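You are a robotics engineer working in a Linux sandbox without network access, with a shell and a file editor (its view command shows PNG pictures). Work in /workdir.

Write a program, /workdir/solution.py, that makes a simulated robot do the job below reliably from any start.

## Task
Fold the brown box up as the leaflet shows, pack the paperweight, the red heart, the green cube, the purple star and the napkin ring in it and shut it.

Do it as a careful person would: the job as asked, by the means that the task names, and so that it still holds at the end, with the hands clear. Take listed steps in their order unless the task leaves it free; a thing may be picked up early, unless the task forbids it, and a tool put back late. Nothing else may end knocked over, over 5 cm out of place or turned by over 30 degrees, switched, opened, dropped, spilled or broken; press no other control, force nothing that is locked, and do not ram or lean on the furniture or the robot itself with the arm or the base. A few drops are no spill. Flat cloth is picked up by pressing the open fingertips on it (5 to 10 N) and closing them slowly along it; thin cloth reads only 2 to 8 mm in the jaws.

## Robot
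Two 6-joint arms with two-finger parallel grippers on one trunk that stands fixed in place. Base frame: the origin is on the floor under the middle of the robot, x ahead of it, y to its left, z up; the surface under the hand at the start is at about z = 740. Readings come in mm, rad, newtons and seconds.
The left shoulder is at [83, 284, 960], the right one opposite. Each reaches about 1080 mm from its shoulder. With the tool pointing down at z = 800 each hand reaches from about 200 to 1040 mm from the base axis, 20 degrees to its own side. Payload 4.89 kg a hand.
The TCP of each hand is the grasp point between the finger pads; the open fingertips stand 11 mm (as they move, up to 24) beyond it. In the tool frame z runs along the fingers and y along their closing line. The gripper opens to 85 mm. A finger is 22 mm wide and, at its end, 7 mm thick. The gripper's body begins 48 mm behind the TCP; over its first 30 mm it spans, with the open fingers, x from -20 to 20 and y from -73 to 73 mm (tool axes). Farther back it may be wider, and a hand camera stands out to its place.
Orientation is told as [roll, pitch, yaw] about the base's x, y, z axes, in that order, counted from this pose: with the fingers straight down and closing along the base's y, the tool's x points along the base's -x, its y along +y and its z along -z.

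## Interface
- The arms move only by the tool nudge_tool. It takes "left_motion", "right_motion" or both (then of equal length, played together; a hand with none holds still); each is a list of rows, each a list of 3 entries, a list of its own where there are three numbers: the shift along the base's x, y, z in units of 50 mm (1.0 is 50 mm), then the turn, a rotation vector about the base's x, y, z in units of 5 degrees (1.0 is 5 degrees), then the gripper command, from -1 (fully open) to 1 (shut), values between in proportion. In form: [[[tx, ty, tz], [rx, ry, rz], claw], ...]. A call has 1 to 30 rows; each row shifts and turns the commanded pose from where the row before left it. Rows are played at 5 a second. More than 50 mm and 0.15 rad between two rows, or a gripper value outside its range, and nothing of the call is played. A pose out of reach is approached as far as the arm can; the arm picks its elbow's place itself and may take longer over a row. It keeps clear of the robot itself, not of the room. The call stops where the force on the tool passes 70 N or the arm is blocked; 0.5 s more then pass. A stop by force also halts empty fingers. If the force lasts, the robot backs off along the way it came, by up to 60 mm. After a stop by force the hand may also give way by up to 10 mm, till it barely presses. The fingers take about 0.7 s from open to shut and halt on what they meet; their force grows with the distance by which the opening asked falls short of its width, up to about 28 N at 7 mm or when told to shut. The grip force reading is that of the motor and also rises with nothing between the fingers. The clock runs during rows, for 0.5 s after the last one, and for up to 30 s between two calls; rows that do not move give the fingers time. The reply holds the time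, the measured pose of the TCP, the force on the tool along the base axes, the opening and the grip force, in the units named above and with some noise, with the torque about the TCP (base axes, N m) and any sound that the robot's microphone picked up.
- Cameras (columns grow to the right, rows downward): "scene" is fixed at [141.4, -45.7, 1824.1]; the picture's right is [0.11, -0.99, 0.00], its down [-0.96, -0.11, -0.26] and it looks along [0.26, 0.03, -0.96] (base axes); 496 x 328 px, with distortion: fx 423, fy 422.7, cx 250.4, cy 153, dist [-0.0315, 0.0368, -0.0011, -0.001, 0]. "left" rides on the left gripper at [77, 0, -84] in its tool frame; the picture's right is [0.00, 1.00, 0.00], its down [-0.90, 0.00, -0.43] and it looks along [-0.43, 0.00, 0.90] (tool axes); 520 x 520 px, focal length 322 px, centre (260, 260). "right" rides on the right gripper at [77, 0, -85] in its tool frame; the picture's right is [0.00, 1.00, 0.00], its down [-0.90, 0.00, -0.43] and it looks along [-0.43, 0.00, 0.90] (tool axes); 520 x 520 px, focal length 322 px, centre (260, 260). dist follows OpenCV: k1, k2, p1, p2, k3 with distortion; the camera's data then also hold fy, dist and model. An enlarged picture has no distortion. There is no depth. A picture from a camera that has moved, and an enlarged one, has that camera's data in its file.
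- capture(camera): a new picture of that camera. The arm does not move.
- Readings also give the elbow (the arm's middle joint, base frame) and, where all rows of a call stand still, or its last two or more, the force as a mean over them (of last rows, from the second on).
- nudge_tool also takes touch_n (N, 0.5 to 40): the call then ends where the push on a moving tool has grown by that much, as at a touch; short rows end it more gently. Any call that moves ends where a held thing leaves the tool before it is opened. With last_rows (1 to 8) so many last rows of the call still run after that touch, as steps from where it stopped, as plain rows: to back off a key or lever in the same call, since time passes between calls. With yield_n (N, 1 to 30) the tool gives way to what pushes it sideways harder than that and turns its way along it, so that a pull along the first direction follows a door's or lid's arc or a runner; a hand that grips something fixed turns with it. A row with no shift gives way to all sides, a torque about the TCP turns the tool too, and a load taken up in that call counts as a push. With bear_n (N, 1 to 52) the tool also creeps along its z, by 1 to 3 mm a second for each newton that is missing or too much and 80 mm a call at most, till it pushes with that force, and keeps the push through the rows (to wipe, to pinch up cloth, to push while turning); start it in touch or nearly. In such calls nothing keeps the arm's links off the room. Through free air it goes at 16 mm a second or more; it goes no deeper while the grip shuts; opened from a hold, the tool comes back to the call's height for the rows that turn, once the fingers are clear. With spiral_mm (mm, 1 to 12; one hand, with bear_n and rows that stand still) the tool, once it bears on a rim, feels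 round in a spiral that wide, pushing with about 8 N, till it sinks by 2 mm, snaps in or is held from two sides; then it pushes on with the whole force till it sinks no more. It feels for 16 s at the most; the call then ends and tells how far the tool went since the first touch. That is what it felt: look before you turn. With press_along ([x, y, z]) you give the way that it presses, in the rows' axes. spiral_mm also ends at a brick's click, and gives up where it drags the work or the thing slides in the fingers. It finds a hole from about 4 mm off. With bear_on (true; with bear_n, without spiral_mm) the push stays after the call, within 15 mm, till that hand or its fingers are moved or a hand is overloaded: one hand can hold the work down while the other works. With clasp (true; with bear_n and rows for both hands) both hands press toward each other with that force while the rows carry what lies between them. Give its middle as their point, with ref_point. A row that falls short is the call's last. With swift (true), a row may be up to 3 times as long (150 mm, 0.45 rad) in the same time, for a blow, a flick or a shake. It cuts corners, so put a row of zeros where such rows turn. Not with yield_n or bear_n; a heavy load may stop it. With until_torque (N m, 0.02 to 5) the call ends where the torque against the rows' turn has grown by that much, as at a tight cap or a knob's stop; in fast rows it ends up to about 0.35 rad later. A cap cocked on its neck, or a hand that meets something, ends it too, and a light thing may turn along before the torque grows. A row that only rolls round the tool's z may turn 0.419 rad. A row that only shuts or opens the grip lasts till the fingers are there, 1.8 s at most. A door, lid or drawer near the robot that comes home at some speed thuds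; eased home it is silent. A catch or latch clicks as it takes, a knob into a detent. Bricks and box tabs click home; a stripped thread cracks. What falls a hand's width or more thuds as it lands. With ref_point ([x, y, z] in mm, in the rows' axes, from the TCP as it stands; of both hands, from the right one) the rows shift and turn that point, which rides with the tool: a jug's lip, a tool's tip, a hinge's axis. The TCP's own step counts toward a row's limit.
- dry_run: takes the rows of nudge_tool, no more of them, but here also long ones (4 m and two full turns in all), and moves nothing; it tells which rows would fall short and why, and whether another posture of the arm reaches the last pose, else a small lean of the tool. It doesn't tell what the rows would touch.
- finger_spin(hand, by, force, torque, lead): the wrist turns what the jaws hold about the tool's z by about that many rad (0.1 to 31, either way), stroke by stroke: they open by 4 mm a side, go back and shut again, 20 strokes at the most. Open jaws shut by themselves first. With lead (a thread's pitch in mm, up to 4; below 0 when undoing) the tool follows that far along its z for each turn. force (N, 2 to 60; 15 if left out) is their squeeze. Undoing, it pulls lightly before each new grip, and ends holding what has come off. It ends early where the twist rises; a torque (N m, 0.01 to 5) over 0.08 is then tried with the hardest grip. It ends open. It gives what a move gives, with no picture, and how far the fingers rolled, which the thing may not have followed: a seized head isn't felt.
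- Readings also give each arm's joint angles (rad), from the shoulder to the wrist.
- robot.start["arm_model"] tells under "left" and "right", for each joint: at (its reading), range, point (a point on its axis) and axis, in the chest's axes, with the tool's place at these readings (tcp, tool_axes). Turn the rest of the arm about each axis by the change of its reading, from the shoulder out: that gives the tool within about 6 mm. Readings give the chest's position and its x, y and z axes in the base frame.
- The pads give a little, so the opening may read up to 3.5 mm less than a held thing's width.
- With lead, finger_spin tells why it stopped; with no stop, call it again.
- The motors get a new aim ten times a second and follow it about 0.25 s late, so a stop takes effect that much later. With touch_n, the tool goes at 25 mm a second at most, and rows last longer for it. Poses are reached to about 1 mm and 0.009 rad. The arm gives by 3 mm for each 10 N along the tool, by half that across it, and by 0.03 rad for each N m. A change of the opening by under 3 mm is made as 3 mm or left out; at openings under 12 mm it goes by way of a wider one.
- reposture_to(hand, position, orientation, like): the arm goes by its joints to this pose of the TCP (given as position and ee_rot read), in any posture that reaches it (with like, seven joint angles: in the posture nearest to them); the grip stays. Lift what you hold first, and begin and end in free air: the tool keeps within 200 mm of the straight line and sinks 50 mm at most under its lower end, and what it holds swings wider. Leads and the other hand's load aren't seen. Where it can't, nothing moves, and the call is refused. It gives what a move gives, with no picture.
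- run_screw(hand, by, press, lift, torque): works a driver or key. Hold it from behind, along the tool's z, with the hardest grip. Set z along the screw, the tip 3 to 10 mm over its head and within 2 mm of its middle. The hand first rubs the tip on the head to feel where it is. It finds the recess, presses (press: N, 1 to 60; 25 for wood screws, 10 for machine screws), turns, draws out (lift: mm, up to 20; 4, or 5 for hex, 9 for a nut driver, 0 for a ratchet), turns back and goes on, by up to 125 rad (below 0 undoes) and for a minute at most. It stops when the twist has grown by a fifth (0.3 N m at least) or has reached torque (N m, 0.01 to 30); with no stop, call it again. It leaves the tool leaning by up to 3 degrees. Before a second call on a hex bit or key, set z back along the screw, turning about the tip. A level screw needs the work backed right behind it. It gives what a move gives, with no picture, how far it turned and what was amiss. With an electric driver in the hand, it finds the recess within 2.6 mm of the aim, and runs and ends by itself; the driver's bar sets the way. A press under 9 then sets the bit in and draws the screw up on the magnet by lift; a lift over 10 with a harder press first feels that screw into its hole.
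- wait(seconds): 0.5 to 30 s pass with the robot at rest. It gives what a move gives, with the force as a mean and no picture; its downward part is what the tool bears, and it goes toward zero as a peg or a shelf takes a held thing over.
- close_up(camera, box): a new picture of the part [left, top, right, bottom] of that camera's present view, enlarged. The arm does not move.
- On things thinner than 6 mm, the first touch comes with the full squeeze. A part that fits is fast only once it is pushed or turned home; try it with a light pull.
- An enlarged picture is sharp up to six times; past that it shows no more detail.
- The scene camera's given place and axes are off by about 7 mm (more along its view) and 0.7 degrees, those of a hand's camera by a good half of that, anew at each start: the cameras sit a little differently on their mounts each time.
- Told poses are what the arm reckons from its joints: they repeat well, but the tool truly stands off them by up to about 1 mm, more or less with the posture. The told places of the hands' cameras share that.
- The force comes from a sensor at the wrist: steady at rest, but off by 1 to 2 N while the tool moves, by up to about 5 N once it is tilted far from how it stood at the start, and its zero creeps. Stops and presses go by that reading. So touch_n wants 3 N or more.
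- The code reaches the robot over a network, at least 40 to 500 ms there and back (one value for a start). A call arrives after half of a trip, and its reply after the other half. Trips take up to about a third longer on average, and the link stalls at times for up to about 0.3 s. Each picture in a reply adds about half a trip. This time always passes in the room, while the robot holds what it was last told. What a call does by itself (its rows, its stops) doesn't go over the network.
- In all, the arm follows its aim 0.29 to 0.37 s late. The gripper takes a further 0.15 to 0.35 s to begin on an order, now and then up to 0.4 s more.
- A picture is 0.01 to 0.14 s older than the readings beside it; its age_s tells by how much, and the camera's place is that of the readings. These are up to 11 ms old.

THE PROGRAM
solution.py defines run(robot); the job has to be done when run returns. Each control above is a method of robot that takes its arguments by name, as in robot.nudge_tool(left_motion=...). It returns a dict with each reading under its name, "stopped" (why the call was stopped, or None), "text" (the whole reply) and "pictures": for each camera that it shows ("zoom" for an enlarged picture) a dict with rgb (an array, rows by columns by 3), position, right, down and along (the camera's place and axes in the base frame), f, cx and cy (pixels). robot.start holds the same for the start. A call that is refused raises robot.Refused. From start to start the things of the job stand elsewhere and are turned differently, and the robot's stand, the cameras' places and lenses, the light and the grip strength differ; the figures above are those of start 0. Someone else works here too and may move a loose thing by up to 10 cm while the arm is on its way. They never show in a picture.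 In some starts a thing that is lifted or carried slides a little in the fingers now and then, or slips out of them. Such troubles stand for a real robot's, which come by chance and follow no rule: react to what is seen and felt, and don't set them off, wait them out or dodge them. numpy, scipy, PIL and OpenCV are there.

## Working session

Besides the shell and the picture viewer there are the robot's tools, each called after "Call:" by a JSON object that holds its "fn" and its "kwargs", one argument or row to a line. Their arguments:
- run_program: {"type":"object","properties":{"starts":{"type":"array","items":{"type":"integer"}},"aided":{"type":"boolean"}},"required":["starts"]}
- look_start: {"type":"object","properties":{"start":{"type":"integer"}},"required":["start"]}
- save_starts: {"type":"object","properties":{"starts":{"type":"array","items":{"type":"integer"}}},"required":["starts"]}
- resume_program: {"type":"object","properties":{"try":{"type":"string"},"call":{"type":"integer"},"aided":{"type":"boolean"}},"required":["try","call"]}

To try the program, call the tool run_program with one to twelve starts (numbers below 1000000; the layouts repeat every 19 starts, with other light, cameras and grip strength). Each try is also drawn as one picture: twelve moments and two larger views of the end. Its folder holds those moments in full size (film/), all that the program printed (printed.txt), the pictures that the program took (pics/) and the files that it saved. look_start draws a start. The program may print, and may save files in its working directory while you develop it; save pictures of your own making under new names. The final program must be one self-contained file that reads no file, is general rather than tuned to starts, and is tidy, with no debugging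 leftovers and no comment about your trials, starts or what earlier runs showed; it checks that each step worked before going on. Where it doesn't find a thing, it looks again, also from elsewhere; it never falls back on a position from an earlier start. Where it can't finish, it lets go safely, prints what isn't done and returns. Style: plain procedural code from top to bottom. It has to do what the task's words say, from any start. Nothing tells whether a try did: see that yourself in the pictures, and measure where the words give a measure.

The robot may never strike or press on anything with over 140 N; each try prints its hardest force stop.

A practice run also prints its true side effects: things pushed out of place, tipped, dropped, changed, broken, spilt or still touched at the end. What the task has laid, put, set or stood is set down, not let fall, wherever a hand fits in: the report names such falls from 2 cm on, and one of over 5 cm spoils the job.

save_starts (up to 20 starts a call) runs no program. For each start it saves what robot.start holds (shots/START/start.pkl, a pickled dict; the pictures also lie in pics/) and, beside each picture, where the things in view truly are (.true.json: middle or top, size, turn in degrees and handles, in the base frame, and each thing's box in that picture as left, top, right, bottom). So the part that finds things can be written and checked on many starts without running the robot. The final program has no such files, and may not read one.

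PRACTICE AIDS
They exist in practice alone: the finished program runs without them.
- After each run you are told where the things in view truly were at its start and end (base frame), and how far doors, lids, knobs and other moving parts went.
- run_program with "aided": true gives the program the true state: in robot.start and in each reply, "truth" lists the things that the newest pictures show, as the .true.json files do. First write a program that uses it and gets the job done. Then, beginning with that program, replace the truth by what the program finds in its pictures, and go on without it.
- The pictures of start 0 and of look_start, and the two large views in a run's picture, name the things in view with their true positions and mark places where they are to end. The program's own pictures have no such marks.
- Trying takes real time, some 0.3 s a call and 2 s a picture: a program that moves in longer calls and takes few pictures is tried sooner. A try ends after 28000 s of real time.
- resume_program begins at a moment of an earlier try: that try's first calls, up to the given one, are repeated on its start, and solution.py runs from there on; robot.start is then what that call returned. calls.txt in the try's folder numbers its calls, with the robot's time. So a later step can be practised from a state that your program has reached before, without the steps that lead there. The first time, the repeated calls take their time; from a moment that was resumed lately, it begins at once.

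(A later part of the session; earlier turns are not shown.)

View /workdir/view/e087.png

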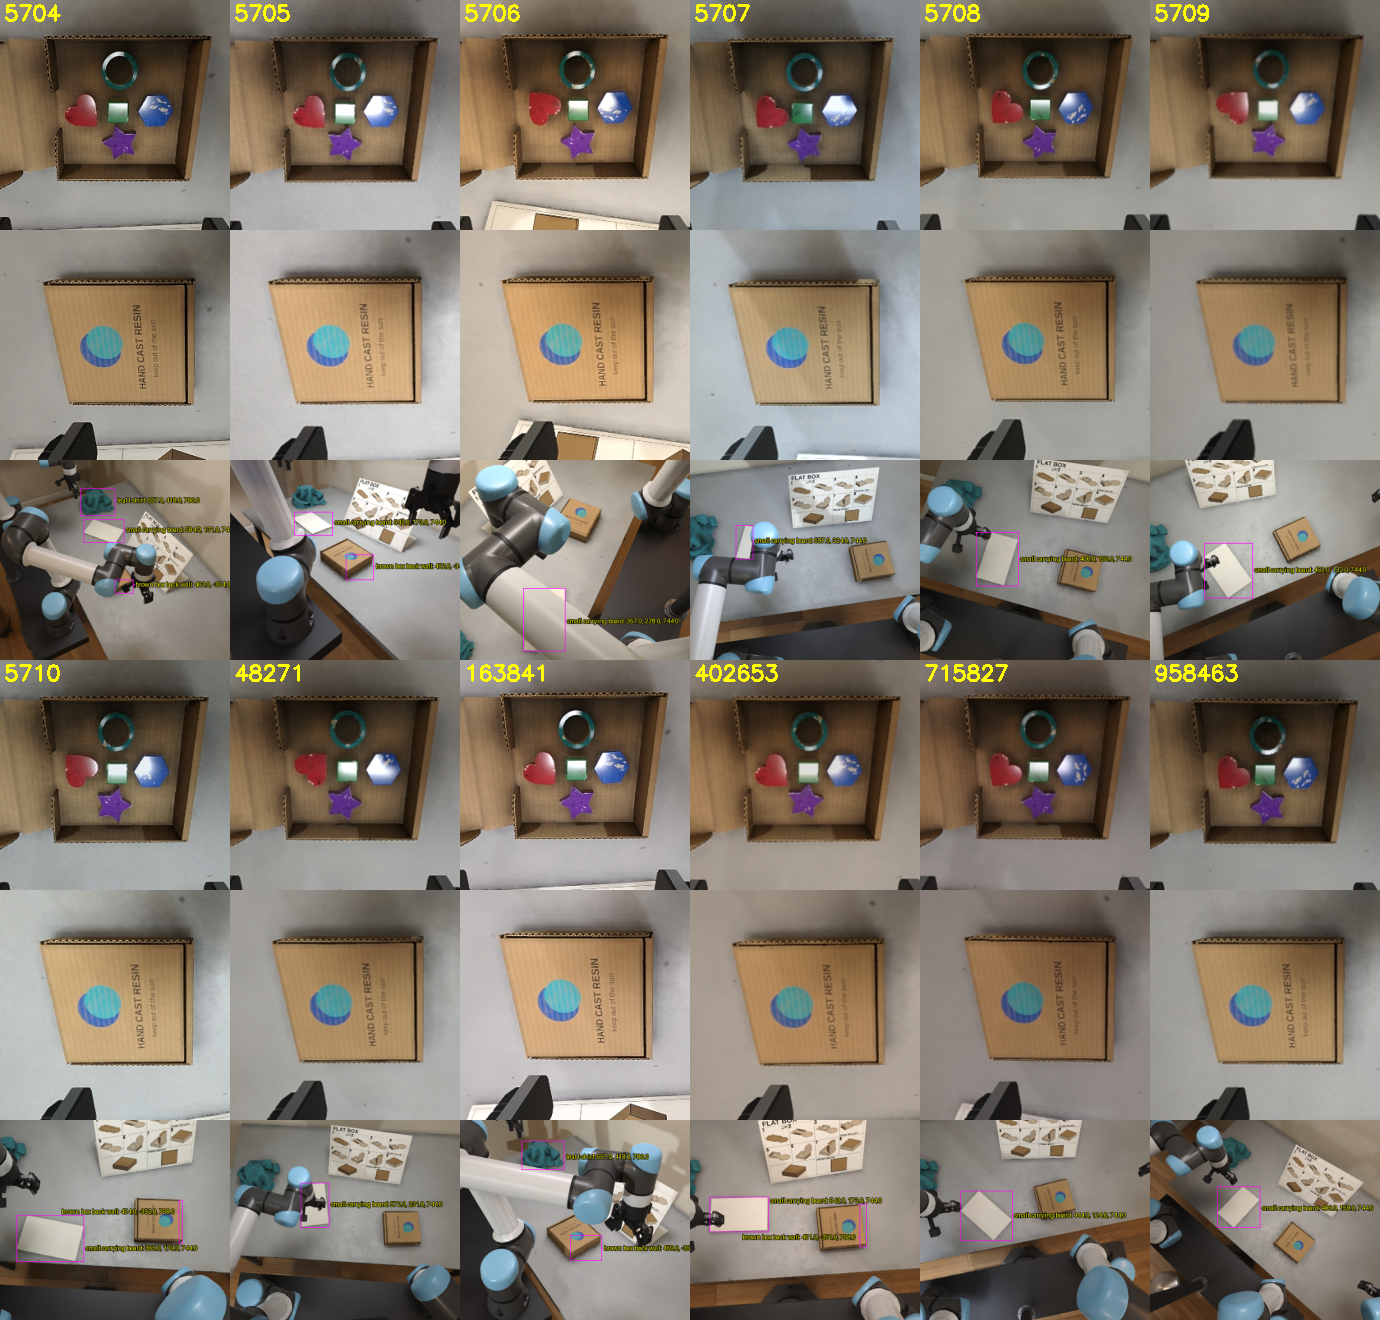

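View /workdir/view/s.png

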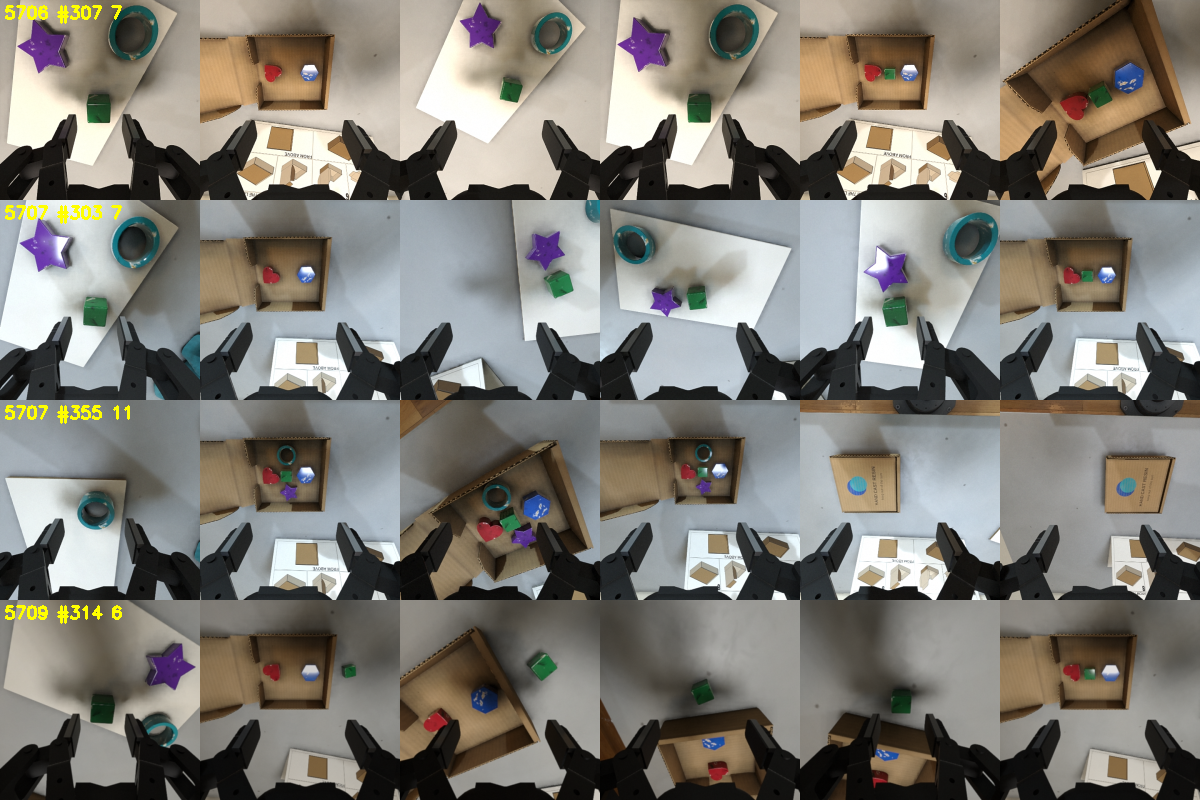

